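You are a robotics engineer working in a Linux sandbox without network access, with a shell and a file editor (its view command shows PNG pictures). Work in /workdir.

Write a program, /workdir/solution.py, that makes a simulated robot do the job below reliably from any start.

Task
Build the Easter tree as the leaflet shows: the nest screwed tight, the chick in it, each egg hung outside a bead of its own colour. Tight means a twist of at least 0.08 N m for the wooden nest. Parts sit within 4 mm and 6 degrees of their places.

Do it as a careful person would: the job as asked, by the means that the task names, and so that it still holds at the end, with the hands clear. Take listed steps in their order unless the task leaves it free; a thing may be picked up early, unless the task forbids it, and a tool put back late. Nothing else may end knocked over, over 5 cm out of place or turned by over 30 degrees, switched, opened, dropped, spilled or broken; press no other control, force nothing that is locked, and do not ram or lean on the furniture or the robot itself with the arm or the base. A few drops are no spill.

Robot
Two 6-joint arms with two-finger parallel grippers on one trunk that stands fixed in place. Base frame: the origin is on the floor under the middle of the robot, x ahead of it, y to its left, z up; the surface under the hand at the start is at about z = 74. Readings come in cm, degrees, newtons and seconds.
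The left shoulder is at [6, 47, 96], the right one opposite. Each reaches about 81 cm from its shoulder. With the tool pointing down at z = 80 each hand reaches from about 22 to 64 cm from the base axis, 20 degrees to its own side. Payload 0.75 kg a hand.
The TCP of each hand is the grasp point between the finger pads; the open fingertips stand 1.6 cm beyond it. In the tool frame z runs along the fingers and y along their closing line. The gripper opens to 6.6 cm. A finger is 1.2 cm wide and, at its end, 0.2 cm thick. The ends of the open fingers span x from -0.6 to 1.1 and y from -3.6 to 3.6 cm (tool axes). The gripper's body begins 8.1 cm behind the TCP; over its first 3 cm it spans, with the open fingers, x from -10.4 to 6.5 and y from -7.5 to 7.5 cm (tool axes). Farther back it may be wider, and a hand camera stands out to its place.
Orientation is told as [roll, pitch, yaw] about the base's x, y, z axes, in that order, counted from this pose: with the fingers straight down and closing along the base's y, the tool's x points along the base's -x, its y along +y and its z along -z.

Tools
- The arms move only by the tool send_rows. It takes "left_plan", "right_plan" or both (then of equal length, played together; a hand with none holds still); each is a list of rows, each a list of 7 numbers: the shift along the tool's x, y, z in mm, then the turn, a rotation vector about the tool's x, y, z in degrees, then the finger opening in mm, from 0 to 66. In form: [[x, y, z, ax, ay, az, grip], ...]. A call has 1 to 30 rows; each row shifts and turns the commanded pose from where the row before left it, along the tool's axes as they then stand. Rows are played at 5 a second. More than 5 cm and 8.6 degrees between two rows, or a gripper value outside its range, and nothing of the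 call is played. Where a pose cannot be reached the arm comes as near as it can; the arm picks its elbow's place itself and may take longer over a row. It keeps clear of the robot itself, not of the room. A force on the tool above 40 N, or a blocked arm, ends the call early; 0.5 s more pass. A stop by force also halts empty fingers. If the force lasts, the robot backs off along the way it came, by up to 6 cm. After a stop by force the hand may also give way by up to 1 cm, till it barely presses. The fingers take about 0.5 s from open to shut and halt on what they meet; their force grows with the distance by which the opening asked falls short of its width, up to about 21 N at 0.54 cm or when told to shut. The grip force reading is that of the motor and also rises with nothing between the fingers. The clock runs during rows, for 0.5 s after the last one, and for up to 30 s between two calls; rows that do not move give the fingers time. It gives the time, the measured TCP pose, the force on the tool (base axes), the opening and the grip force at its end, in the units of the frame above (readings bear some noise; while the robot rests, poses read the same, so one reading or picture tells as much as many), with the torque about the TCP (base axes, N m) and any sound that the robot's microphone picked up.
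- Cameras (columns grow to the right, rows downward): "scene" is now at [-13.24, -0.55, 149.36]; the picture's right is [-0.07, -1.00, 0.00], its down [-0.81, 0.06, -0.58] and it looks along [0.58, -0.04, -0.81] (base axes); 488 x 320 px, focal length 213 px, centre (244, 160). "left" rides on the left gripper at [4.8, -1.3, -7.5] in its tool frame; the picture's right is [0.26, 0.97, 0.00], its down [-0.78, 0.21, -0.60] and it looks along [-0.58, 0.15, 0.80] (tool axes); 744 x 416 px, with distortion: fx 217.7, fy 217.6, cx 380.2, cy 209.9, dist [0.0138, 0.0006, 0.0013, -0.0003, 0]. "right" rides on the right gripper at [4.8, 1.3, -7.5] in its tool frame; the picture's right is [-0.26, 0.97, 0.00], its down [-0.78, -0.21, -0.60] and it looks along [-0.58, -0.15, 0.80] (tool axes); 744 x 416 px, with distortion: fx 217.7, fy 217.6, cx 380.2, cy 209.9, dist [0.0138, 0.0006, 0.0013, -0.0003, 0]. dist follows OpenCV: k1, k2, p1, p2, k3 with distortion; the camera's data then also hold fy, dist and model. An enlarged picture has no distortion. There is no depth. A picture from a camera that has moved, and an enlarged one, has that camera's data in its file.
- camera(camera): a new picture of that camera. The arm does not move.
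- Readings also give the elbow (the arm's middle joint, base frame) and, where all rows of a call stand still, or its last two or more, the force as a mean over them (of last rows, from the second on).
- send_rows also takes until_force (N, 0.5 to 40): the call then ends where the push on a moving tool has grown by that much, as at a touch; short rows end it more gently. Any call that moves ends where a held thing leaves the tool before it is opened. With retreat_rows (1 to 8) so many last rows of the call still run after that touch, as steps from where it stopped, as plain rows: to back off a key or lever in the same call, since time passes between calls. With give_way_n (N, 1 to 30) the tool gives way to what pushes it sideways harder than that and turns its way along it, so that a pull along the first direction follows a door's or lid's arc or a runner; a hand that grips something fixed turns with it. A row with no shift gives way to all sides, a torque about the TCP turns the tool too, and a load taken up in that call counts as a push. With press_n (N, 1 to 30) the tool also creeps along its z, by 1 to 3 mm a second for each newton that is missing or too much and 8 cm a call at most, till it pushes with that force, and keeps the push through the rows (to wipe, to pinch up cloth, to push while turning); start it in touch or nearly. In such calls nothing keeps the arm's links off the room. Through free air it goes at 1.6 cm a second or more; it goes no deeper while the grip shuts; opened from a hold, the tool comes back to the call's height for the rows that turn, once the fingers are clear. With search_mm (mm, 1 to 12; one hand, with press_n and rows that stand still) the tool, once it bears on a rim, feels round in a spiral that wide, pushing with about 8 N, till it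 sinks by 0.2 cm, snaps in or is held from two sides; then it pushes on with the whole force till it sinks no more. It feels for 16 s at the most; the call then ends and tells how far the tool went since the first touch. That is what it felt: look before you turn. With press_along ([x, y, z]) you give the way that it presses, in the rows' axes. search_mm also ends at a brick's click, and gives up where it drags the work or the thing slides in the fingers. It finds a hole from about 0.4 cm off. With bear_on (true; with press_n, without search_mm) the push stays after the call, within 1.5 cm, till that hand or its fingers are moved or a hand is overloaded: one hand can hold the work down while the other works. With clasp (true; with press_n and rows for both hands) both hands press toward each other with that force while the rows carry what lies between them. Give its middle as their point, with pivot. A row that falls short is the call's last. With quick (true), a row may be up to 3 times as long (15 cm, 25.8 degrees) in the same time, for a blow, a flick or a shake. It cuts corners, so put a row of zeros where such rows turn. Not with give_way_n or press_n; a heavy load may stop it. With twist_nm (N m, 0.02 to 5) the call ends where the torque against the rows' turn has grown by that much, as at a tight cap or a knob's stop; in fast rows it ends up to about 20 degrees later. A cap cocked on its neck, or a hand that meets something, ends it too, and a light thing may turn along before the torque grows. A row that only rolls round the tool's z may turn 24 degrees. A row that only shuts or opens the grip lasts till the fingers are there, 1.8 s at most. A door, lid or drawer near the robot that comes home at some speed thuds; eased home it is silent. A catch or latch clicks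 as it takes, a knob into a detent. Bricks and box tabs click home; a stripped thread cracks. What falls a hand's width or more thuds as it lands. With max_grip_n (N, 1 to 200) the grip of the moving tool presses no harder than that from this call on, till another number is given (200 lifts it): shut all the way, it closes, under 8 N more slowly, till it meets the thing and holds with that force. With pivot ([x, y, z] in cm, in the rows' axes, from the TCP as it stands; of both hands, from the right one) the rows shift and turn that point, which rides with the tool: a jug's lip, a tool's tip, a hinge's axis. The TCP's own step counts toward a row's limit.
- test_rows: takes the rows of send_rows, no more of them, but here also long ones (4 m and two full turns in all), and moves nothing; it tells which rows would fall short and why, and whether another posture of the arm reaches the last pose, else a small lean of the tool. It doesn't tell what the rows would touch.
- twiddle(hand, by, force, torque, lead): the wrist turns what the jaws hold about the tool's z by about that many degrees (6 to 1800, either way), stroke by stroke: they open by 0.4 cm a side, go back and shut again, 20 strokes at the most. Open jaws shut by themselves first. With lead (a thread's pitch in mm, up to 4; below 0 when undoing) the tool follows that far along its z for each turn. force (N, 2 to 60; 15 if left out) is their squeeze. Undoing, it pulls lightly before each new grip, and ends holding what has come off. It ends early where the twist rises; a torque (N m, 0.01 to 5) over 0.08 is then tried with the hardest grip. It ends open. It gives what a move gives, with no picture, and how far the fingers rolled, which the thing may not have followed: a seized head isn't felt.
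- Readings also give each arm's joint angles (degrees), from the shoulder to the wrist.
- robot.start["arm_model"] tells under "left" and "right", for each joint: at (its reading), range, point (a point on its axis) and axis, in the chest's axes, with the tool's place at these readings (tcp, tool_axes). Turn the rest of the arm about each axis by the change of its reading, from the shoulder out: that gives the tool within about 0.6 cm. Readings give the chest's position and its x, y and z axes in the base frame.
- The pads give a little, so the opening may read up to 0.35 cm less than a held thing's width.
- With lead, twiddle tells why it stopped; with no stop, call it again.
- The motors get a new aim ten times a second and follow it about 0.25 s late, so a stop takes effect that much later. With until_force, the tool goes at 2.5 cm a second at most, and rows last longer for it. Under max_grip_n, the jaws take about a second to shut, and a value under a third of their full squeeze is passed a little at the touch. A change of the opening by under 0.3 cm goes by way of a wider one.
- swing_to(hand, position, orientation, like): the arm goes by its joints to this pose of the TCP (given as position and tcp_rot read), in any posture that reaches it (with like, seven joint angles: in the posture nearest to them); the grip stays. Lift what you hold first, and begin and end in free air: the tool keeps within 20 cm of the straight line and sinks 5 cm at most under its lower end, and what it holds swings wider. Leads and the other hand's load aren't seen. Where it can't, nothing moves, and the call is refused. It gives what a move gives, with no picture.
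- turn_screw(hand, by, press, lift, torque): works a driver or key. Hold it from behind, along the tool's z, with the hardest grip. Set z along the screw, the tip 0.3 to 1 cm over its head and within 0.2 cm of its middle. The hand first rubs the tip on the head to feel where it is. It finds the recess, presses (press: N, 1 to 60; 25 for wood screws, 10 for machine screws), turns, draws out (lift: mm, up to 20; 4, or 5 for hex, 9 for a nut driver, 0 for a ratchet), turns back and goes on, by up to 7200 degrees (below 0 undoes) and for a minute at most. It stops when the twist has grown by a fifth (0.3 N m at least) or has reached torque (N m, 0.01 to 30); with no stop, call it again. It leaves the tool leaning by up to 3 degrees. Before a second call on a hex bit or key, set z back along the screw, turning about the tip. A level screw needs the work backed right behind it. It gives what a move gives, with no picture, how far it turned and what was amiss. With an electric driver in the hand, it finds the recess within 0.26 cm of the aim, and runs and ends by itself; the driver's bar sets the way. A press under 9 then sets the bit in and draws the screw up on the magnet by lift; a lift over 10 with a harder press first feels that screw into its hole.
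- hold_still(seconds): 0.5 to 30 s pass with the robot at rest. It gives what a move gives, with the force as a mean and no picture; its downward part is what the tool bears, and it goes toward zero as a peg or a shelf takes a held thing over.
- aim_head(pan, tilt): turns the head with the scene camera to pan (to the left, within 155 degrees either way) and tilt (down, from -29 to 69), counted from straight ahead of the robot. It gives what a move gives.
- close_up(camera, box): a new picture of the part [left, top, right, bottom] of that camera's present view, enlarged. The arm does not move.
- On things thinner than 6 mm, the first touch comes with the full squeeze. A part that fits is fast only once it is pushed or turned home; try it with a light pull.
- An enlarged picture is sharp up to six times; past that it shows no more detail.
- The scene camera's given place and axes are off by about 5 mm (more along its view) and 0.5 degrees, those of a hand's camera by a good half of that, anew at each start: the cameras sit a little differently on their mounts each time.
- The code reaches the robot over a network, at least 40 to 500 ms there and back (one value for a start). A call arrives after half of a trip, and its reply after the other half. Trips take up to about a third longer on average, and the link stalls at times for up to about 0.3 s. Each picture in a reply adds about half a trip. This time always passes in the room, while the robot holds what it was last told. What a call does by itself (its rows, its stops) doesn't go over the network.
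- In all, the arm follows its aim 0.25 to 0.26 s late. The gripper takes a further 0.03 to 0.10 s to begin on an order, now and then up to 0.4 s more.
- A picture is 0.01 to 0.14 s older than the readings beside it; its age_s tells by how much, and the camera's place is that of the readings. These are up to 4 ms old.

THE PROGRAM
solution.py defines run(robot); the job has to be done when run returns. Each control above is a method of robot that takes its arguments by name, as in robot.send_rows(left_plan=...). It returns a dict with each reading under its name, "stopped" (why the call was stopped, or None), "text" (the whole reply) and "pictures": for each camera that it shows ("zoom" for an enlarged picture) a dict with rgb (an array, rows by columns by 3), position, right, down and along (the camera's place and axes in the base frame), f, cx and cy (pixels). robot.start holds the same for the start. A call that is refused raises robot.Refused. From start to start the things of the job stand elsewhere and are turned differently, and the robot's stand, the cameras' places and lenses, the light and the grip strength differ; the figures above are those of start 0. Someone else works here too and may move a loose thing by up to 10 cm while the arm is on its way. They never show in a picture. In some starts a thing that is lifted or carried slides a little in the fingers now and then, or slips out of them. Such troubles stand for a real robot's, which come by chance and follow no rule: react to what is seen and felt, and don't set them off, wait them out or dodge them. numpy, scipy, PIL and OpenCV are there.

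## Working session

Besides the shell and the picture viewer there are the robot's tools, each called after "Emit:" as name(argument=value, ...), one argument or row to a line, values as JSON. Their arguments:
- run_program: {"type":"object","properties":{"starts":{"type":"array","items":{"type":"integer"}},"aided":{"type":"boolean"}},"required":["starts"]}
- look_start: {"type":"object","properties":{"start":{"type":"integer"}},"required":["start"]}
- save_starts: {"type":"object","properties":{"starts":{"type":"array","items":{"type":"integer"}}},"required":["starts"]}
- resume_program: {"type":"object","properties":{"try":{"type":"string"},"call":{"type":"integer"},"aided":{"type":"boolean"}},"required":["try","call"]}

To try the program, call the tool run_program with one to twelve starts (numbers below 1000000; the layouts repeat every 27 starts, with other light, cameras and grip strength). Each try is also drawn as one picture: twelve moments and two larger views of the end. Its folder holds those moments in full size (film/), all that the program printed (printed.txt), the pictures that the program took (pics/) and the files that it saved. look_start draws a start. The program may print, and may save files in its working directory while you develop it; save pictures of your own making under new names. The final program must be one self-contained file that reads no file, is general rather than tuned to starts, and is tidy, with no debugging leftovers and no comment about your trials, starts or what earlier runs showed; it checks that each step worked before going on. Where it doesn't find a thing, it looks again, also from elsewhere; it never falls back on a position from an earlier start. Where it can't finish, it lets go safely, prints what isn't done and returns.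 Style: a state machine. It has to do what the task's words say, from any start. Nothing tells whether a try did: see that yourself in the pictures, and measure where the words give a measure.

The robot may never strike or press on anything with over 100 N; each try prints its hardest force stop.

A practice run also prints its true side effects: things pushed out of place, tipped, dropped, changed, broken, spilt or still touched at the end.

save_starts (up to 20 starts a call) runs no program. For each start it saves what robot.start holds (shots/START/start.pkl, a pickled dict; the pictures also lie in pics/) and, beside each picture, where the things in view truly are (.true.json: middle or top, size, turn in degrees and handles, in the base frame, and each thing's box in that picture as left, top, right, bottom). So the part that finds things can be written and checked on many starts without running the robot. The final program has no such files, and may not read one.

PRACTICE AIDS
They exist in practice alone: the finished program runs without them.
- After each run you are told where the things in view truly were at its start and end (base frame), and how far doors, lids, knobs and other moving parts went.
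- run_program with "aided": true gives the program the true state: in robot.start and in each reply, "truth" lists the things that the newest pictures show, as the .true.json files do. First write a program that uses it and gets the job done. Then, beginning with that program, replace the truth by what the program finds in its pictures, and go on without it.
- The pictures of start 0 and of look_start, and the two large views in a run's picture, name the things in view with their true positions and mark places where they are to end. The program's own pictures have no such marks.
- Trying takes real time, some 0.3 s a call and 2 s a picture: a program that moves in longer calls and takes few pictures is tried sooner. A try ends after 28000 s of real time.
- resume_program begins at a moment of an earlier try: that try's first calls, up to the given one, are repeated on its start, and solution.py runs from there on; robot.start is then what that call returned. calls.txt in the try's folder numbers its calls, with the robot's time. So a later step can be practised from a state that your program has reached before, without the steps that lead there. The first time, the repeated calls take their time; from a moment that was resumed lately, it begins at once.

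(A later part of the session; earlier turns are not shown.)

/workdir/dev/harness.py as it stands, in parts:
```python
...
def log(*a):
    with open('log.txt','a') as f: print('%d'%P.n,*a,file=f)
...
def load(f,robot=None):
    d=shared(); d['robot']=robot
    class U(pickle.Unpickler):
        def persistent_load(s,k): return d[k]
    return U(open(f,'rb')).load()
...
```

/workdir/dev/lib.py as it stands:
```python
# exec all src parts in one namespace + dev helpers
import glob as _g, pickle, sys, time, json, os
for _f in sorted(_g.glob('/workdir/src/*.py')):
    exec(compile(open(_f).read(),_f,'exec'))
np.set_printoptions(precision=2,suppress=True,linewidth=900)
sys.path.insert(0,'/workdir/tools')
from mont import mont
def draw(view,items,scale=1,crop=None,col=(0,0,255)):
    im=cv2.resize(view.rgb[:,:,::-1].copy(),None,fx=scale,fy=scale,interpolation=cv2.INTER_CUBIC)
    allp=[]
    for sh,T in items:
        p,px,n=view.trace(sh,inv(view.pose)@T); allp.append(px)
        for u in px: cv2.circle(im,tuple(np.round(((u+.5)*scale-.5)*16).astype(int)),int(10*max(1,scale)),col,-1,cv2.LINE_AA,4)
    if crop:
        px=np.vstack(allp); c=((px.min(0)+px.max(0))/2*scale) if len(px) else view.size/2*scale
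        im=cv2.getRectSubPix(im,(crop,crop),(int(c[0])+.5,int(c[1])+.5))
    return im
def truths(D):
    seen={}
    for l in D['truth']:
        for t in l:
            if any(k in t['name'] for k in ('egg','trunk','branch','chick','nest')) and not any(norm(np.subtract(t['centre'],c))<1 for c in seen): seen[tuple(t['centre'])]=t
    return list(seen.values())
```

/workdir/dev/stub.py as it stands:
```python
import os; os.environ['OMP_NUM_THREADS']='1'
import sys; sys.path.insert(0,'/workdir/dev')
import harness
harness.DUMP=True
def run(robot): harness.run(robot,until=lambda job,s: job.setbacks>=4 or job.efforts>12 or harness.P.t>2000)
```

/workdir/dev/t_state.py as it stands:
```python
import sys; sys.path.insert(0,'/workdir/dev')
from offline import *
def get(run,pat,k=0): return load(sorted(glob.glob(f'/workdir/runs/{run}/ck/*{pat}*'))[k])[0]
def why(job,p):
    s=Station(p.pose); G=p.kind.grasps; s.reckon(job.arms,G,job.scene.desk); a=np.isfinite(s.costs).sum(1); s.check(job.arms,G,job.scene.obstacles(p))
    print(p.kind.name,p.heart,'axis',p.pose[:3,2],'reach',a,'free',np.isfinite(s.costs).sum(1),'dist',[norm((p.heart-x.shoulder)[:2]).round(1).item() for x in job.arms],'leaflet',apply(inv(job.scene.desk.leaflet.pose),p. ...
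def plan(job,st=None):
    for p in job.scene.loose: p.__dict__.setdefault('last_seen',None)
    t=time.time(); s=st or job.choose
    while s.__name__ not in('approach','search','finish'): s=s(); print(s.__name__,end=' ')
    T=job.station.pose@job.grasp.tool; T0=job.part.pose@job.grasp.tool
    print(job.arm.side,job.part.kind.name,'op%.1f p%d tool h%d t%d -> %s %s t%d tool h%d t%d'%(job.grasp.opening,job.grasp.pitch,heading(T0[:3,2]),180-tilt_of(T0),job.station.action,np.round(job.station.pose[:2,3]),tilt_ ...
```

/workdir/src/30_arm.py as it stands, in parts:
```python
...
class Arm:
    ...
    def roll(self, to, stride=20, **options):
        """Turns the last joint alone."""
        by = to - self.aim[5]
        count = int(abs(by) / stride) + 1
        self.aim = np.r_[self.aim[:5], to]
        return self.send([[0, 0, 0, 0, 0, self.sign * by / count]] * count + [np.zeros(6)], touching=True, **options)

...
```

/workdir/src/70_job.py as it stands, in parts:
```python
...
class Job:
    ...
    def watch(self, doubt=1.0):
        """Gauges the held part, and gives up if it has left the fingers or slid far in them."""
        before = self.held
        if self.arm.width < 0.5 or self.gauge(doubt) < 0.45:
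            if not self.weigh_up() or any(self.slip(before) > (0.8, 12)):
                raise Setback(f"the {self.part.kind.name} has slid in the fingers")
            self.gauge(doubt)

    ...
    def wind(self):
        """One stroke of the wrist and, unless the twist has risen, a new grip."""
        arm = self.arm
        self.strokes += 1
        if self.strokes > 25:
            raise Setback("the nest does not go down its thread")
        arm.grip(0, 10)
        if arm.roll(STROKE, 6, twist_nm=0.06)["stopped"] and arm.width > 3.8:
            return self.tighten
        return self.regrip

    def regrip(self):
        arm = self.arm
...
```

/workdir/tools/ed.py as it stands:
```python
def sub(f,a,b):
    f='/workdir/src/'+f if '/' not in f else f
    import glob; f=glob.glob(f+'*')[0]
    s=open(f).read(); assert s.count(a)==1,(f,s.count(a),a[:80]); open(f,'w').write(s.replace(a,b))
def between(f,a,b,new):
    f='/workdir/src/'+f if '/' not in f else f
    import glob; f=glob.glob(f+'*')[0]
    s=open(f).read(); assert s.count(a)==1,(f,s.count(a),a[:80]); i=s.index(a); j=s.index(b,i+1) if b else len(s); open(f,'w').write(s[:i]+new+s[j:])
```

Emit:
resume_program(
  try="031_start21",
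  call=548,
)

```text
start 21: the program ran to its end; ended at 1011 s after 209 calls; force stops 0; side effects: none; picture: runs/032_start21/film.png
truly, at the start (base frame, cm): long trunk piece middle [33.2, 18.5, 79.2], turned -126.0 degrees; longest branch middle [27.7, 3.0, 75.7], turned -90.0 degrees; hanging egg middle [46.6, -49.5, 77.7], turned -80.0 degrees; hanging egg middle [29.5, -44.8, 77.7], turned -114.0 degrees; short trunk piece middle [38.7, 23.0, 77.7], turned 75.0 degrees; long branch middle [27.7, -27.0, 75.7], turned -90.0 degrees; hanging egg middle [39.4, -30.7, 77.7], turned -111.0 degrees; hanging egg middle [38.3, -52.2, 77.1], turned 174.0 degrees; short trunk piece middle [49.4, 7.2, 77.7], turned -51.0 degrees; short branch middle [34.0, 3.0, 75.7], turned -90.0 degrees; hanging egg middle [45.6, -56.0, 77.1], turned -152.0 degrees; hanging egg middle [38.5, -46.8, 77.7], turned -86.0 degrees; studded trunk piece middle [43.4, 2.6, 77.3], turned -177.0 degrees; shortest branch middle [34.0, -27.0, 75.7], turned -90.0 degrees; hanging egg middle [48.0, -41.1, 77.7], turned -74.0 degrees; hanging egg middle [36.0, -39.0, 77.7], turned -157.0 degrees
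truly, at the end (base frame, cm): long trunk piece middle [42.4, -14.0, 81.4], turned -100.0 degrees; longest branch middle [42.4, -14.0, 84.4], turned -11.0 degrees; hanging egg middle [46.6, -49.5, 77.7], turned -80.0 degrees; hanging egg middle [29.5, -44.8, 77.7], turned -115.0 degrees; short trunk piece middle [42.4, -14.0, 92.2], turned 80.0 degrees; long branch middle [42.4, -14.0, 89.0], turned -103.0 degrees; hanging egg middle [39.4, -30.7, 77.7], turned -111.0 degrees; hanging egg middle [38.3, -52.2, 77.1], turned 174.0 degrees; short trunk piece middle [42.4, -14.0, 87.6], turned -11.0 degrees; short branch middle [42.4, -14.0, 93.5], turned -12.0 degrees; hanging egg middle [45.6, -56.0, 77.1], turned -152.0 degrees; hanging egg middle [38.5, -46.8, 77.7], turned -86.0 degrees; studded trunk piece middle [42.5, -14.0, 96.4], turned -100.0 degrees; shortest branch middle [42.5, -13.9, 98.1], turned 78.0 degrees; hanging egg middle [48.0, -41.1, 77.7], turned -74.0 degrees; hanging egg middle [36.0, -39.0, 77.7], turned -157.0 degrees
```

```bash
cd /workdir; tools/lr 032_start21 548 800 150 | grep -v "fit orient\|CLEAR\|REGRIP\|WIND\| twist \|weigh_up" | head -50
```

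```text
549    < send_rows {'max_grip_n': 200} None heard: thud
555 !! Setback: the nest has come off the stud
566    fit has_gone nest sup 0.24 [-0.24 -0.24 -0.01  0.38  3.81 -0.  ]
566    find nest [29.  1.] t179 m9
566 APPROACH t=644 cpu=51 left nest at [29.  1.] t179 w4.1 p215 tool h-89 t35 -> set_down [40.  5.] t85 tool h29 t59
569    fit locate nest sup 0.65 [-0.06  0.02  0.05  0.23  0.01  0.  ]
571    fit locate nest sup 0.53 [-0.01 -0.03 -0.06  0.03 -0.06 -0.  ]
577 SET_DOWN t=692 cpu=51 
594    fit has_gone nest sup 0.18 [-0.05 -0.1  -0.02  0.54 -0.88 -2.22]
594    find nest [39.  4.] t0 m21
594 APPROACH t=704 cpu=55 right nest at [39.  4.] t0 w4.2 p-15 tool h-15 t14 -> set_down [ 29. -31.] t0 tool h-14 t14
597    fit locate nest sup 0.90 [ 0.01 -0.05 -0.11  0.04  0.    0.  ]
599    fit locate nest sup 0.81 [-0.01  0.    0.04 -0.02 -0.   -0.  ]
600    short [ 0.18  0.18  0.82  0.45 -0.02  0.15] [ 60.87  62.54  43.91 -11.08  68.39  81.87] [ 0.14  0.46  0.71 -0.3  -0.69  0.51] [1.1 1.4 3.8]
608 SET_DOWN t=730 cpu=56 
625 APPROACH t=741 cpu=59 right nest at [ 29. -31.] t0 w4.2 p0 tool h0 t0 -> screw [ 42. -14.] t0 tool h11 t0
628    fit locate nest sup 0.94 [ 0.06  0.16 -0.07 -0.01 -0.01  0.  ]
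630    fit locate nest sup 0.92 [-0.07 -0.02 -0.    0.05  0.06  0.  ]
639 SCREW t=766 cpu=59 
653    attempt [-0.03 -0.04  0.63  0.47  0.37 -0.35] [ 0.07 -0.06] 2.6557854161277703
661    regrip [-0.05  0.    0.58  0.02  0.28  0.02] [ 0.07 -0.14  1.7 ]
672    regrip [-0.04 -0.    0.49  0.01  0.09  0.  ] [-0.08  0.01  2.62]
685    regrip [-0.05  0.    0.4   0.1   0.34  0.07] [ 0.01 -0.02  2.34]
697    regrip [-0.04  0.    0.32  0.01  0.3   0.05] [-0.14 -0.07  2.64]
709    regrip [-0.05  0.    0.23  0.08  0.46  0.03] [ 0.06 -0.08  2.27]
722    regrip [-0.05  0.    0.14  0.05  0.44 -0.04] [-0.12 -0.01  2.4 ]
735    regrip [-0.05  0.    0.06  0.1   0.33  0.04] [0.07 0.06 2.46]
742    < send_rows {'twist_nm': 0.06} stopped in row 6 (right hand): the torque grew by the amount asked; the commanded pose is now the measured one 
742 TIGHTEN t=992 cpu=72 
746 UNTWIST t=998 cpu=72 
747    twisted 17.551457615317418 0.21839650865696433 [-12.6, -17.4, -22.2, -27.5]
749    twisted 7.824890572606421 -0.027872883890475545 [-11.5, -13.2, -15.7, -17.7]
751    twisted 1.5474746804554798 0.016912673939869866 [-11.4, -13.4, -12.5, -11.5]
755 INSPECT t=1011 cpu=74 
757    inspect 0.79 [-0.03 -0.    0.01  0.25  1.19 -0.12]
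757 END built 9
```

```bash
cd /workdir
cat > solution.py <<'E'
import os; os.environ['OMP_NUM_THREADS']='1'
import sys; sys.path.insert(0,'/workdir/dev')
import harness
def extra(job,P):
    arm=job.arm; arm.opening=0; arm.aim=arm.q-arm.SAG*arm.load(arm.q); out=[]
    for k in range(36):
        arm.roll(arm.aim[5]-2,1); out.append('%.0f:%.2f'%(arm.q[5],arm.twist))
    print(' '.join(out))
def run(robot): harness.run(robot,resume='032_start21/0746',extra=extra)
E
```

```text
(no output)
```

Emit:
resume_program(
  try="032_start21",
  call=751,
)

```text
start 21: the program ran to its end; ended at 1056 s after 36 calls; force stops 0; side effects: et nest is still touched; picture: runs/033_start21/film.png
truly, at the start (base frame, cm): long trunk piece middle [33.2, 18.5, 79.2], turned -126.0 degrees; longest branch middle [27.7, 3.0, 75.7], turned -90.0 degrees; hanging egg middle [46.6, -49.5, 77.7], turned -80.0 degrees; hanging egg middle [29.5, -44.8, 77.7], turned -114.0 degrees; short trunk piece middle [38.7, 23.0, 77.7], turned 75.0 degrees; long branch middle [27.7, -27.0, 75.7], turned -90.0 degrees; hanging egg middle [39.4, -30.7, 77.7], turned -111.0 degrees; hanging egg middle [38.3, -52.2, 77.1], turned 174.0 degrees; short trunk piece middle [49.4, 7.2, 77.7], turned -51.0 degrees; short branch middle [34.0, 3.0, 75.7], turned -90.0 degrees; hanging egg middle [45.6, -56.0, 77.1], turned -152.0 degrees; hanging egg middle [38.5, -46.8, 77.7], turned -86.0 degrees; studded trunk piece middle [43.4, 2.6, 77.3], turned -177.0 degrees; shortest branch middle [34.0, -27.0, 75.7], turned -90.0 degrees; hanging egg middle [48.0, -41.1, 77.7], turned -74.0 degrees; hanging egg middle [36.0, -39.0, 77.7], turned -157.0 degrees
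truly, at the end (base frame, cm): long trunk piece middle [42.4, -14.0, 81.5], turned -95.0 degrees; longest branch middle [42.4, -14.0, 84.4], turned -3.0 degrees; hanging egg middle [46.6, -49.5, 77.7], turned -80.0 degrees; hanging egg middle [29.5, -44.8, 77.7], turned -115.0 degrees; short trunk piece middle [42.4, -13.9, 92.2], turned 89.0 degrees; long branch middle [42.4, -13.9, 89.0], turned -95.0 degrees; hanging egg middle [39.4, -30.7, 77.7], turned -111.0 degrees; hanging egg middle [38.3, -52.2, 77.1], turned 174.0 degrees; short trunk piece middle [42.4, -13.9, 87.6], turned -3.0 degrees; short branch middle [42.4, -13.9, 93.6], turned -3.0 degrees; hanging egg middle [45.6, -56.0, 77.1], turned -152.0 degrees; hanging egg middle [38.5, -46.8, 77.7], turned -86.0 degrees; studded trunk piece middle [42.4, -13.9, 96.6], turned -88.0 degrees; shortest branch middle [42.4, -13.9, 98.4], turned 90.0 degrees; hanging egg middle [48.0, -41.1, 77.7], turned -74.0 degrees; hanging egg middle [36.0, -39.0, 77.7], turned -157.0 degrees
41:-0.04 40:-0.02 37:-0.00 36:-0.02 34:-0.03 32:-0.08 30:-0.05 28:-0.10 26:-0.12 24:-0.16 22:-0.15 20:-0.09 18:-0.07 16:-0.09 14:-0.09 12:-0.03 10:-0.04 8:-0.03 6:-0.03 3:-0.03 1:-0.04 -1:-0.02 -3:-0.06 -5:-0.04 -7:-0.03 -8:-0.07 -11:-0.05 -13:-0.06 -15:-0.02 -17:-0.03 -19:-0.01 -21:-0.04 -23:-0.02 -25:-0.02 -27:-0.03 -29:-0.02
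```

```bash
cd /workdir; cp dev/stub.py solution.py; sed -i 's/job.setbacks>=4 or job.efforts>12 or harness.P.t>2000/job.setbacks>=6 or job.efforts>14 or harness.P.t>2300/' solution.py dev/stub.py; python3 - <<'E'
import sys; sys.path.insert(0,'tools')
from ed import *
sub('70','''            return self.tighten
        return self.regrip
''','''            return self.tighten
        log('   idle', round(arm.twist, 3), arm.width)
        return self.regrip
''')
E
tools/bk r034; tools/lint
```

```text
(no output)
```

Emit:
run_program(
  starts=[8,19,12,15,25,26,48,54,55,57,60],
)

```text
start 8: the program ran to its end; ended at 1683 s after 1128 calls; force stops 0; side effects: none; picture: runs/034_start8/film.png
truly, at the start (base frame, cm): long trunk piece middle [54.4, 9.9, 79.2], turned 26.0 degrees; longest branch middle [29.8, 25.5, 75.7], turned 89.0 degrees; hanging egg middle [38.0, -49.1, 77.1], turned 4.0 degrees; hanging egg middle [50.0, -21.6, 77.7], turned -8.0 degrees; short trunk piece middle [30.6, -6.1, 77.7], turned 149.0 degrees; long branch middle [27.7, -22.0, 75.7], turned -90.0 degrees; hanging egg middle [38.0, -42.0, 77.7], turned -14.0 degrees; hanging egg middle [58.4, -38.5, 77.1], turned -135.0 degrees; short trunk piece middle [42.0, 36.9, 77.1], turned 92.0 degrees; short branch middle [37.3, 15.5, 75.7], turned -97.0 degrees; hanging egg middle [45.4, -47.3, 77.1], turned 9.0 degrees; hanging egg middle [48.5, -38.6, 77.7], turned 83.0 degrees; studded trunk piece middle [55.1, 31.1, 77.3], turned -152.0 degrees; shortest branch middle [37.1, -29.1, 75.7], turned 74.0 degrees; hanging egg middle [27.3, -37.7, 77.7], turned -93.0 degrees; hanging egg middle [32.1, -40.6, 77.7], turned -173.0 degrees
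truly, at the end (base frame, cm): long trunk piece middle [40.2, -13.0, 81.4], turned 95.0 degrees; longest branch middle [40.2, -13.0, 84.4], turned 93.0 degrees; hanging egg middle [39.6, -1.3, 81.3], turned -173.0 degrees; hanging egg middle [40.8, -24.6, 81.3], turned -1.0 degrees; short trunk piece middle [40.2, -13.0, 87.6], turned -87.0 degrees; long branch middle [40.2, -13.0, 88.9], turned -179.0 degrees; hanging egg middle [30.5, -13.1, 85.9], turned -80.0 degrees; hanging egg middle [49.8, -12.9, 85.9], turned -88.0 degrees; short trunk piece middle [40.2, -13.0, 92.2], turned -176.0 degrees; short branch middle [40.2, -13.0, 93.5], turned -88.0 degrees; hanging egg middle [40.4, -20.2, 90.5], turned 0.0 degrees; hanging egg middle [39.9, -5.7, 90.5], turned 174.0 degrees; studded trunk piece middle [40.2, -13.0, 96.4], turned -175.0 degrees; shortest branch middle [40.2, -13.0, 98.1], turned 5.0 degrees; hanging egg middle [45.4, -12.5, 95.1], turned -80.0 degrees; hanging egg middle [34.9, -13.5, 95.1], turned 96.0 degrees

start 19: the program ran to its end; ended at 1249 s after 977 calls; force stops 0; side effects: none; picture: runs/034_start19/film.png
truly, at the start (base frame, cm): long trunk piece middle [46.2, 31.9, 79.2], turned 97.0 degrees; longest branch middle [27.7, 8.0, 75.7], turned -90.0 degrees; hanging egg middle [52.0, -25.0, 77.8], turned -90.0 degrees; hanging egg middle [39.1, -47.3, 77.1], turned -83.0 degrees; short trunk piece middle [42.1, 6.5, 77.7], turned -154.0 degrees; long branch middle [27.7, -22.0, 75.7], turned -90.0 degrees; hanging egg middle [47.6, -52.2, 75.3], turned 23.0 degrees; short trunk piece middle [60.5, 34.2, 75.6], turned -54.0 degrees; short branch middle [34.0, 8.0, 75.7], turned -90.0 degrees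; hanging egg middle [31.7, -38.0, 77.7], turned 23.0 degrees; hanging egg middle [56.5, -34.4, 77.7], turned -172.0 degrees; studded trunk piece middle [41.8, 20.7, 77.3], turned -4.0 degrees; shortest branch middle [34.0, -22.0, 75.7], turned -90.0 degrees; hanging egg middle [39.0, -24.3, 77.7], turned 58.0 degrees; hanging egg middle [33.3, -44.0, 77.7], turned 48.0 degrees; wooden chick middle [38.2, 26.0, 76.8], turned 95.0 degrees
truly, at the end (base frame, cm): long trunk piece middle [41.7, -13.4, 81.4], turned 81.0 degrees; longest branch middle [41.7, -13.3, 84.4], turned -9.0 degrees; hanging egg middle [37.4, -34.0, 77.7], turned 30.0 degrees; hanging egg middle [39.1, -47.3, 77.1], turned -83.0 degrees; short trunk piece middle [41.7, -13.3, 87.6], turned -99.0 degrees; long branch middle [41.7, -13.3, 89.0], turned -99.0 degrees; hanging egg middle [47.6, -52.2, 75.3], turned 23.0 degrees; hanging egg middle [63.4, -37.0, 77.1], turned -54.0 degrees; short trunk piece middle [41.7, -13.3, 92.2], turned -99.0 degrees; short branch middle [41.7, -13.3, 93.5], turned -9.0 degrees; hanging egg middle [35.5, 2.1, 77.7], turned -61.0 degrees; hanging egg middle [56.5, -34.4, 77.7], turned -172.0 degrees; studded trunk piece middle [41.7, -13.3, 96.4], turned 81.0 degrees; shortest branch middle [41.8, -13.3, 98.1], turned -99.0 degrees; hanging egg middle [39.0, -24.3, 77.7], turned 58.0 degrees; hanging egg middle [33.4, -44.0, 77.7], turned 48.0 degrees

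start 12: the program ran to its end; ended at 1496 s after 952 calls; force stops 0; side effects: none; picture: runs/034_start12/film.png
truly, at the start (base frame, cm): long trunk piece middle [42.3, 21.7, 79.2], turned -85.0 degrees; longest branch middle [27.7, 3.0, 75.7], turned -90.0 degrees; hanging egg middle [32.3, -15.2, 77.7], turned -4.0 degrees; hanging egg middle [35.7, -43.5, 77.7], turned 9.0 degrees; short trunk piece middle [35.6, 17.9, 77.7], turned 83.0 degrees; long branch middle [27.7, -27.0, 75.7], turned -90.0 degrees; hanging egg middle [39.4, -57.1, 77.1], turned 152.0 degrees; short trunk piece middle [49.0, 21.4, 77.7], turned 117.0 degrees; short branch middle [34.0, 3.0, 75.7], turned -90.0 degrees; hanging egg middle [48.4, -49.4, 77.7], turned 26.0 degrees; hanging egg middle [39.0, -31.2, 77.7], turned -127.0 degrees; studded trunk piece middle [52.6, 9.7, 77.3], turned 1.0 degrees; shortest branch middle [34.0, -27.0, 75.7], turned -90.0 degrees; hanging egg middle [49.2, -25.3, 77.7], turned -110.0 degrees; wooden nest middle [39.0, 27.9, 75.5], turned 91.0 degrees; project board middle [40.5, -12.0, 74.9], turned -90.0 degrees
truly, at the end (base frame, cm): long trunk piece middle [41.9, -14.7, 81.4], turned -102.0 degrees; longest branch middle [41.9, -14.7, 84.4], turned -13.0 degrees; hanging egg middle [30.6, -12.0, 81.3], turned -107.0 degrees; hanging egg middle [53.3, -17.3, 81.3], turned 71.0 degrees; short trunk piece middle [41.9, -14.7, 87.6], turned 77.0 degrees; long branch middle [41.9, -14.7, 88.9], turned -105.0 degrees; hanging egg middle [39.4, -24.0, 85.9], turned -24.0 degrees; hanging egg middle [44.5, -5.3, 85.9], turned -24.0 degrees; short trunk piece middle [41.9, -14.7, 92.2], turned 168.0 degrees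; hanging egg middle [48.9, -16.3, 90.5], turned 77.0 degrees; hanging egg middle [35.3, -13.0, 90.5], turned 77.0 degrees; studded trunk piece middle [41.9, -14.7, 96.4], turned -10.0 degrees; shortest branch middle [41.9, -14.7, 98.1], turned 78.0 degrees; hanging egg middle [43.0, -9.6, 95.1], turned -20.0 degrees; hanging egg middle [40.8, -19.8, 95.1], turned 169.0 degrees; wooden chick middle [42.0, -14.4, 101.8], turned -148.0 degrees
truly, parts that move: yellow gift box right inner wall turns from 90 (shut) to 0 (open) degrees: -0 at the start, -0 to -0 on the way, -0 at the end

start 15: the program ran to its end; ended at 1872 s after 1081 calls; force stops 0; side effects: none; picture: runs/034_start15/film.png
truly, at the start (base frame, cm): long trunk piece middle [37.3, -12.0, 79.2], turned 7.0 degrees; longest branch middle [35.6, 6.0, 75.7], turned -84.0 degrees; hanging egg middle [41.3, -43.9, 77.7], turned 30.0 degrees; hanging egg middle [73.3, -48.8, 75.4], turned -125.0 degrees; short trunk piece middle [43.8, 18.5, 77.7], turned 120.0 degrees; long branch middle [37.7, -27.0, 75.7], turned -90.0 degrees; hanging egg middle [57.8, -45.9, 77.7], turned 134.0 degrees; hanging egg middle [49.4, -34.7, 77.7], turned -53.0 degrees; short trunk piece middle [43.8, 9.5, 77.7], turned 27.0 degrees; short branch middle [57.6, 6.2, 75.7], turned 143.0 degrees; hanging egg middle [47.8, -48.8, 77.7], turned 109.0 degrees; studded trunk piece middle [46.3, 32.6, 76.7], turned 55.0 degrees; shortest branch middle [44.0, -27.0, 75.7], turned -90.0 degrees; hanging egg middle [57.3, -54.1, 77.1], turned -140.0 degrees; hanging egg middle [51.4, -25.7, 77.7], turned -66.0 degrees; wooden chick middle [71.7, 20.4, 75.2], turned -58.0 degrees
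truly, at the end (base frame, cm): long trunk piece middle [45.7, -21.6, 81.4], turned -22.0 degrees; longest branch middle [45.7, -21.6, 84.4], turned -22.0 degrees; hanging egg middle [41.3, -43.9, 77.7], turned 29.0 degrees; hanging egg middle [73.3, -48.8, 75.4], turned -125.0 degrees; short trunk piece middle [45.7, -21.6, 92.2], turned 160.0 degrees; long branch middle [45.7, -21.6, 89.0], turned -113.0 degrees; hanging egg middle [57.8, -45.9, 77.7], turned 134.0 degrees; hanging egg middle [49.4, -34.7, 77.7], turned -53.0 degrees; short trunk piece middle [45.7, -21.6, 87.6], turned 68.0 degrees; short branch middle [45.7, -21.6, 93.5], turned 159.0 degrees; hanging egg middle [72.8, -38.2, 77.1], turned -167.0 degrees; hanging egg middle [47.8, -48.8, 77.7], turned 109.0 degrees; studded trunk piece middle [45.7, -21.6, 96.4], turned 72.0 degrees; shortest branch middle [45.7, -21.6, 98.1], turned -109.0 degrees; hanging egg middle [57.3, -54.1, 77.1], turned -140.0 degrees; hanging egg middle [43.4, 1.1, 77.7], turned -60.0 degrees

start 25: the program ran to its end; ended at 1562 s after 914 calls; force stops 0; side effects: none; picture: runs/034_start25/film.png
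truly, at the start (base frame, cm): long trunk piece middle [42.6, 5.1, 79.2], turned 50.0 degrees; longest branch middle [27.7, -7.0, 75.7], turned -90.0 degrees; hanging egg middle [48.3, -69.7, 77.1], turned -109.0 degrees; hanging egg middle [64.8, -48.9, 77.1], turned -43.0 degrees; short trunk piece middle [56.5, 8.2, 77.7], turned -165.0 degrees; long branch middle [27.7, -37.0, 75.7], turned -90.0 degrees; hanging egg middle [48.6, -57.1, 77.7], turned 111.0 degrees; hanging egg middle [56.8, -54.8, 77.7], turned -127.0 degrees; short trunk piece middle [41.7, -8.5, 77.7], turned -18.0 degrees; short branch middle [34.0, -7.0, 75.7], turned -90.0 degrees; hanging egg middle [36.3, -53.2, 77.7], turned -66.0 degrees; hanging egg middle [72.8, -49.4, 77.1], turned -31.0 degrees; studded trunk piece middle [53.2, -2.1, 77.3], turned -100.0 degrees; shortest branch middle [34.0, -37.0, 75.7], turned -90.0 degrees; hanging egg middle [37.0, -58.9, 77.7], turned -153.0 degrees; hanging egg middle [55.5, -47.6, 77.7], turned 141.0 degrees
truly, at the end (base frame, cm): long trunk piece middle [46.0, -21.9, 81.4], turned 158.0 degrees; longest branch middle [46.0, -21.9, 84.4], turned -21.0 degrees; hanging egg middle [35.2, -17.6, 81.3], turned -110.0 degrees; short trunk piece middle [46.0, -21.9, 92.2], turned -110.0 degrees; long branch middle [46.0, -21.9, 89.0], turned 67.0 degrees; hanging egg middle [42.3, -30.6, 85.9], turned -45.0 degrees; hanging egg middle [49.9, -12.9, 85.9], turned 157.0 degrees; short trunk piece middle [46.0, -21.9, 87.6], turned 69.0 degrees; short branch middle [46.0, -21.9, 93.5], turned -22.0 degrees; hanging egg middle [39.3, -19.2, 90.5], turned 72.0 degrees; studded trunk piece middle [46.0, -21.9, 96.4], turned -19.0 degrees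; shortest branch middle [46.0, -21.9, 98.1], turned -111.0 degrees; hanging egg middle [44.1, -26.9, 95.1], turned 159.0 degrees; hanging egg middle [47.9, -17.0, 95.1], turned -23.0 degrees; wooden chick middle [46.4, -21.9, 101.8], turned 97.0 degrees; wooden nest middle [46.0, -21.9, 99.5], turned 141.0 degrees

start 26: the program ran to its end; ended at 562 s after 459 calls; force stops 0; side effects: none; picture: runs/034_start26/film.png
truly, at the start (base frame, cm): long trunk piece middle [43.5, 32.3, 78.7], turned 28.0 degrees; longest branch middle [35.4, 15.4, 75.7], turned -89.0 degrees; hanging egg middle [42.5, -48.2, 77.7], turned -139.0 degrees; hanging egg middle [62.1, -54.7, 77.1], turned 170.0 degrees; short trunk piece middle [50.9, 16.0, 77.7], turned -155.0 degrees; long branch middle [32.0, -29.4, 75.7], turned -101.0 degrees; hanging egg middle [45.6, -32.2, 77.7], turned -40.0 degrees; hanging egg middle [39.8, -42.7, 77.7], turned 56.0 degrees; short trunk piece middle [42.1, 26.4, 77.7], turned -15.0 degrees; short branch middle [43.0, 12.7, 75.7], turned -89.0 degrees; hanging egg middle [57.0, -35.4, 77.8], turned -90.0 degrees; hanging egg middle [67.8, -38.1, 75.3], turned 62.0 degrees; studded trunk piece middle [56.6, 22.3, 77.3], turned 129.0 degrees; shortest branch middle [39.0, -27.0, 75.7], turned -90.0 degrees; hanging egg middle [48.2, -57.5, 75.3], turned -15.0 degrees; hanging egg middle [45.7, -40.4, 77.7], turned -120.0 degrees
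truly, at the end (base frame, cm): long trunk piece middle [38.4, -11.6, 81.4], turned -4.0 degrees; longest branch middle [38.4, -11.6, 84.4], turned -4.0 degrees; hanging egg middle [42.5, -48.2, 77.7], turned -139.0 degrees; hanging egg middle [62.1, -54.7, 77.1], turned 170.0 degrees; short trunk piece middle [38.4, -11.5, 87.6], turned -95.0 degrees; long branch middle [38.5, -11.5, 89.0], turned 85.0 degrees; hanging egg middle [45.6, -32.2, 77.7], turned -40.0 degrees; hanging egg middle [39.8, -42.7, 77.7], turned 56.0 degrees; short trunk piece middle [38.5, -11.5, 92.2], turned -95.0 degrees; short branch middle [43.0, 12.7, 75.7], turned -89.0 degrees; hanging egg middle [57.0, -35.4, 78.0], turned -90.0 degrees; hanging egg middle [67.8, -38.1, 75.3], turned 62.0 degrees; studded trunk piece middle [56.6, 22.3, 77.3], turned 129.0 degrees; shortest branch middle [39.0, -27.0, 75.7], turned -90.0 degrees; hanging egg middle [48.2, -57.5, 75.3], turned -15.0 degrees; hanging egg middle [45.7, -40.4, 77.7], turned -120.0 degrees

start 48: the program ran to its end; ended at 760 s after 585 calls; force stops 1, the hardest at 43 N; side effects: et board is still touched; et nest is still touched; et branch is still touched; picture: runs/034_start48/film.png
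truly, at the start (base frame, cm): long trunk piece middle [33.2, 18.5, 79.2], turned -126.0 degrees; longest branch middle [27.7, 3.0, 75.7], turned -90.0 degrees; hanging egg middle [46.6, -49.5, 77.7], turned -80.0 degrees; hanging egg middle [29.5, -44.8, 77.7], turned -114.0 degrees; short trunk piece middle [38.7, 23.0, 77.7], turned 75.0 degrees; long branch middle [27.7, -27.0, 75.7], turned -90.0 degrees; hanging egg middle [39.4, -30.7, 77.7], turned -111.0 degrees; hanging egg middle [38.3, -52.2, 77.1], turned 174.0 degrees; short trunk piece middle [49.4, 7.2, 77.7], turned -51.0 degrees; short branch middle [34.0, 3.0, 75.7], turned -90.0 degrees; hanging egg middle [45.6, -56.0, 77.1], turned -152.0 degrees; hanging egg middle [38.5, -46.8, 77.7], turned -86.0 degrees; studded trunk piece middle [43.4, 2.6, 77.3], turned -177.0 degrees; shortest branch middle [34.0, -27.0, 75.7], turned -90.0 degrees; hanging egg middle [48.0, -41.1, 77.7], turned -74.0 degrees; hanging egg middle [36.0, -39.0, 77.7], turned -157.0 degrees
truly, at the end (base frame, cm): long trunk piece middle [42.4, -13.7, 81.5], turned -99.0 degrees; longest branch middle [42.3, -13.6, 84.5], turned -9.0 degrees; hanging egg middle [46.6, -49.5, 77.7], turned -80.0 degrees; hanging egg middle [29.5, -44.8, 77.7], turned -115.0 degrees; short trunk piece middle [42.3, -12.5, 92.4], turned 171.0 degrees; hanging egg middle [39.4, -30.7, 77.7], turned -111.0 degrees; short trunk piece middle [42.3, -13.2, 87.7], turned -9.0 degrees; short branch middle [42.3, -12.3, 93.7], turned -8.0 degrees; studded trunk piece middle [29.3, -29.7, 77.3], turned 63.0 degrees; shortest branch middle [29.3, -29.7, 79.1], turned -116.0 degrees; hanging egg middle [48.0, -41.1, 77.7], turned -74.0 degrees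; hanging egg middle [36.0, -39.0, 77.7], turned -157.0 degrees; wooden chick middle [53.4, 31.6, 76.2], turned 69.0 degrees; wooden nest middle [37.8, 1.0, 77.1], turned 36.0 degrees; tree foot middle [42.4, -13.9, 76.5], turned -9.0 degrees; project board middle [40.5, -12.0, 74.9], turned -90.0 degrees

start 54: the program ran to its end; ended at 792 s after 529 calls; force stops 1, the hardest at 60 N; side effects: et nest is still touched; picture: runs/034_start54/film.png
truly, at the start (base frame, cm): long trunk piece middle [32.6, -13.4, 79.2], turned -16.0 degrees; longest branch middle [27.7, 3.0, 75.7], turned -90.0 degrees; hanging egg middle [61.1, -58.6, 77.1], turned -33.0 degrees; hanging egg middle [50.6, -54.9, 77.1], turned 101.0 degrees; short trunk piece middle [42.9, 29.3, 77.1], turned -84.0 degrees; long branch middle [27.7, -27.0, 75.7], turned -90.0 degrees; hanging egg middle [45.3, -50.6, 77.7], turned -101.0 degrees; hanging egg middle [39.1, -30.0, 77.7], turned -37.0 degrees; short trunk piece middle [42.1, 2.0, 77.7], turned 161.0 degrees; short branch middle [34.0, 3.0, 75.7], turned -90.0 degrees; hanging egg middle [34.3, -47.3, 77.7], turned 116.0 degrees; hanging egg middle [33.1, -40.8, 77.7], turned -19.0 degrees; studded trunk piece middle [67.1, 25.3, 76.7], turned -97.0 degrees; shortest branch middle [34.0, -27.0, 75.7], turned -90.0 degrees; hanging egg middle [39.9, -49.7, 77.7], turned 36.0 degrees; hanging egg middle [55.3, -38.1, 77.7], turned -160.0 degrees
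truly, at the end (base frame, cm): long trunk piece middle [41.9, -15.9, 81.4], turned 79.0 degrees; longest branch middle [41.9, -15.9, 84.4], turned -11.0 degrees; short trunk piece middle [41.9, -15.9, 92.2], turned -101.0 degrees; hanging egg middle [39.1, -30.0, 77.7], turned -37.0 degrees; short trunk piece middle [41.9, -15.9, 87.6], turned -101.0 degrees; short branch middle [41.9, -15.9, 93.6], turned -12.0 degrees; hanging egg middle [34.3, -47.3, 77.7], turned 116.0 degrees; hanging egg middle [33.1, -40.8, 77.7], turned -19.0 degrees; studded trunk piece middle [36.2, -34.8, 77.3], turned -42.0 degrees; shortest branch middle [36.3, -34.8, 79.1], turned -42.0 degrees; wooden chick middle [53.4, 7.1, 76.8], turned -62.0 degrees; wooden nest middle [35.9, 0.8, 79.5], turned 74.0 degrees; project board middle [40.5, -12.0, 74.9], turned -90.0 degrees; tree foot middle [41.8, -15.9, 76.5], turned -10.0 degrees; yellow gift box right inner wall middle [34.5, 57.2, 74.1], turned to -0.0 degrees (shut 90.0, open 0.0); yellow gift box right wall top middle [34.5, 60.0, 74.1], turned to -0.0 degrees (shut 90.0, open 0.0)
truly, parts that move: yellow gift box right inner wall turns from 90 (shut) to 0 (open) degrees: -0 at the start, -0 to -0 on the way, -0 at the end; yellow gift box right wall top turns from 90 (shut) to 0 (open) degrees: -0 at the start, -0 to -0 on the way, -0 at the end

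start 55: the program ran to its end; ended at 1363 s after 919 calls; force stops 0; side effects: none; picture: runs/034_start55/film.png
truly, at the start (base frame, cm): long trunk piece middle [42.4, 8.5, 79.2], turned -19.0 degrees; longest branch middle [27.7, -2.0, 75.7], turned -90.0 degrees; hanging egg middle [32.1, -14.6, 77.7], turned -92.0 degrees; short trunk piece middle [48.5, 9.6, 77.7], turned -177.0 degrees; long branch middle [27.7, -32.0, 75.7], turned -90.0 degrees; hanging egg middle [47.6, -45.4, 77.7], turned 140.0 degrees; hanging egg middle [30.7, -47.7, 77.7], turned -53.0 degrees; short trunk piece middle [43.5, -1.8, 77.7], turned -5.0 degrees; short branch middle [34.0, -2.0, 75.7], turned -90.0 degrees; hanging egg middle [50.2, -61.0, 77.1], turned 9.0 degrees; hanging egg middle [39.4, -52.4, 77.7], turned 167.0 degrees; studded trunk piece middle [33.4, 17.7, 77.3], turned -88.0 degrees; shortest branch middle [34.0, -32.0, 75.7], turned -90.0 degrees; hanging egg middle [59.2, -60.1, 77.1], turned 8.0 degrees; hanging egg middle [58.4, -51.1, 77.1], turned -130.0 degrees; wooden chick middle [55.5, 18.1, 76.8], turned 166.0 degrees
truly, at the end (base frame, cm): long trunk piece middle [45.0, -18.1, 81.4], turned 73.0 degrees; longest branch middle [45.0, -18.1, 84.4], turned -19.0 degrees; hanging egg middle [56.0, -21.8, 81.3], turned 72.0 degrees; hanging egg middle [34.0, -14.4, 81.3], turned -107.0 degrees; short trunk piece middle [45.0, -18.1, 92.2], turned -106.0 degrees; long branch middle [45.0, -18.1, 88.9], turned -109.0 degrees; hanging egg middle [48.1, -9.4, 85.9], turned 161.0 degrees; hanging egg middle [41.9, -27.0, 85.9], turned 139.0 degrees; short trunk piece middle [45.0, -18.1, 87.6], turned 72.0 degrees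; short branch middle [45.0, -18.1, 93.5], turned -18.0 degrees; hanging egg middle [38.2, -15.8, 90.5], turned 73.0 degrees; hanging egg middle [52.0, -20.3, 90.5], turned 72.0 degrees; studded trunk piece middle [45.1, -18.1, 96.4], turned -105.0 degrees; shortest branch middle [45.1, -18.1, 98.1], turned 73.0 degrees; hanging egg middle [43.5, -23.0, 95.1], turned 163.0 degrees; hanging egg middle [46.6, -13.3, 95.1], turned 161.0 degrees

start 57: the program ran to its end; ended at 1596 s after 994 calls; force stops 0; side effects: none; picture: runs/034_start57/film.png
truly, at the start (base frame, cm): long trunk piece middle [45.9, 10.9, 79.2], turned -57.0 degrees; longest branch middle [27.7, -7.0, 75.7], turned -90.0 degrees; hanging egg middle [32.0, -67.1, 77.1], turned 122.0 degrees; hanging egg middle [54.5, -62.3, 77.1], turned -32.0 degrees; short trunk piece middle [44.9, 2.8, 77.7], turned 33.0 degrees; long branch middle [27.7, -37.0, 75.7], turned -90.0 degrees; hanging egg middle [39.6, -65.2, 77.1], turned -141.0 degrees; hanging egg middle [52.2, -36.2, 77.7], turned 128.0 degrees; short trunk piece middle [56.0, 23.6, 77.1], turned -74.0 degrees; short branch middle [34.0, -7.0, 75.7], turned -90.0 degrees; hanging egg middle [37.7, -56.7, 77.7], turned 112.0 degrees; hanging egg middle [58.2, -45.8, 77.1], turned 154.0 degrees; studded trunk piece middle [50.8, 4.7, 77.3], turned -19.0 degrees; shortest branch middle [34.0, -37.0, 75.7], turned -90.0 degrees; hanging egg middle [62.6, -48.8, 75.3], turned 126.0 degrees; hanging egg middle [32.3, -53.4, 77.7], turned -124.0 degrees
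truly, at the end (base frame, cm): long trunk piece middle [46.0, -22.1, 81.4], turned -24.0 degrees; longest branch middle [46.0, -22.1, 84.4], turned -26.0 degrees; hanging egg middle [35.7, -17.1, 81.3], turned 69.0 degrees; short trunk piece middle [46.0, -22.1, 87.6], turned 66.0 degrees; long branch middle [46.0, -22.1, 88.9], turned 65.0 degrees; hanging egg middle [50.1, -13.4, 85.9], turned -40.0 degrees; hanging egg middle [41.9, -30.8, 85.9], turned 142.0 degrees; short trunk piece middle [46.0, -22.1, 92.2], turned 158.0 degrees; short branch middle [46.0, -22.0, 93.5], turned 157.0 degrees; hanging egg middle [39.4, -19.2, 90.5], turned -115.0 degrees; studded trunk piece middle [46.0, -22.1, 96.4], turned 68.0 degrees; shortest branch middle [46.0, -22.1, 98.1], turned -112.0 degrees; hanging egg middle [48.0, -17.1, 95.1], turned -22.0 degrees; hanging egg middle [44.0, -26.9, 95.1], turned 159.0 degrees; wooden chick middle [46.3, -21.8, 101.8], turned 127.0 degrees; wooden nest middle [46.0, -22.1, 99.5], turned -49.0 degrees

start 60: the program ran to its end; ended at 1618 s after 1043 calls; force stops 0; side effects: none; picture: runs/034_start60/film.png
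truly, at the start (base frame, cm): long trunk piece middle [47.3, 13.8, 79.2], turned 176.0 degrees; longest branch middle [37.1, 10.1, 75.7], turned -97.0 degrees; hanging egg middle [56.5, -35.6, 77.3], turned 19.0 degrees; hanging egg middle [71.2, -49.7, 77.1], turned 82.0 degrees; short trunk piece middle [68.9, 20.2, 77.4], turned 128.0 degrees; long branch middle [37.7, -32.0, 75.7], turned -90.0 degrees; hanging egg middle [60.5, -63.5, 77.1], turned 9.0 degrees; hanging egg middle [37.7, -11.1, 77.7], turned 5.0 degrees; short trunk piece middle [59.9, -2.9, 77.7], turned 74.0 degrees; short branch middle [44.0, -2.0, 75.7], turned -90.0 degrees; hanging egg middle [50.3, -33.3, 77.7], turned -6.0 degrees; hanging egg middle [41.2, -52.0, 77.7], turned -13.0 degrees; studded trunk piece middle [56.3, 14.9, 77.3], turned -20.0 degrees; shortest branch middle [44.0, -32.0, 75.7], turned -90.0 degrees; hanging egg middle [63.6, -31.5, 77.7], turned 90.0 degrees; hanging egg middle [44.3, -45.8, 77.7], turned 43.0 degrees
truly, at the end (base frame, cm): long trunk piece middle [46.1, -21.1, 81.4], turned -112.0 degrees; longest branch middle [46.1, -21.1, 84.4], turned -22.0 degrees; hanging egg middle [35.4, -16.7, 81.3], turned -125.0 degrees; hanging egg middle [56.9, -25.5, 81.3], turned -109.0 degrees; short trunk piece middle [46.1, -21.1, 92.2], turned -111.0 degrees; long branch middle [46.1, -21.1, 89.0], turned 67.0 degrees; hanging egg middle [49.8, -12.2, 85.9], turned 157.0 degrees; hanging egg middle [42.4, -30.0, 85.9], turned 151.0 degrees; short trunk piece middle [46.1, -21.1, 87.6], turned 68.0 degrees; short branch middle [46.1, -21.1, 93.5], turned -21.0 degrees; hanging egg middle [39.4, -18.5, 90.5], turned -124.0 degrees; hanging egg middle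 [52.9, -23.7, 90.5], turned 73.0 degrees; studded trunk piece middle [46.1, -21.1, 96.4], turned -20.0 degrees; shortest branch middle [46.1, -21.1, 98.1], turned -111.0 degrees; hanging egg middle [48.0, -16.3, 95.1], turned -23.0 degrees; hanging egg middle [44.4, -25.9, 95.1], turned -22.0 degrees
```

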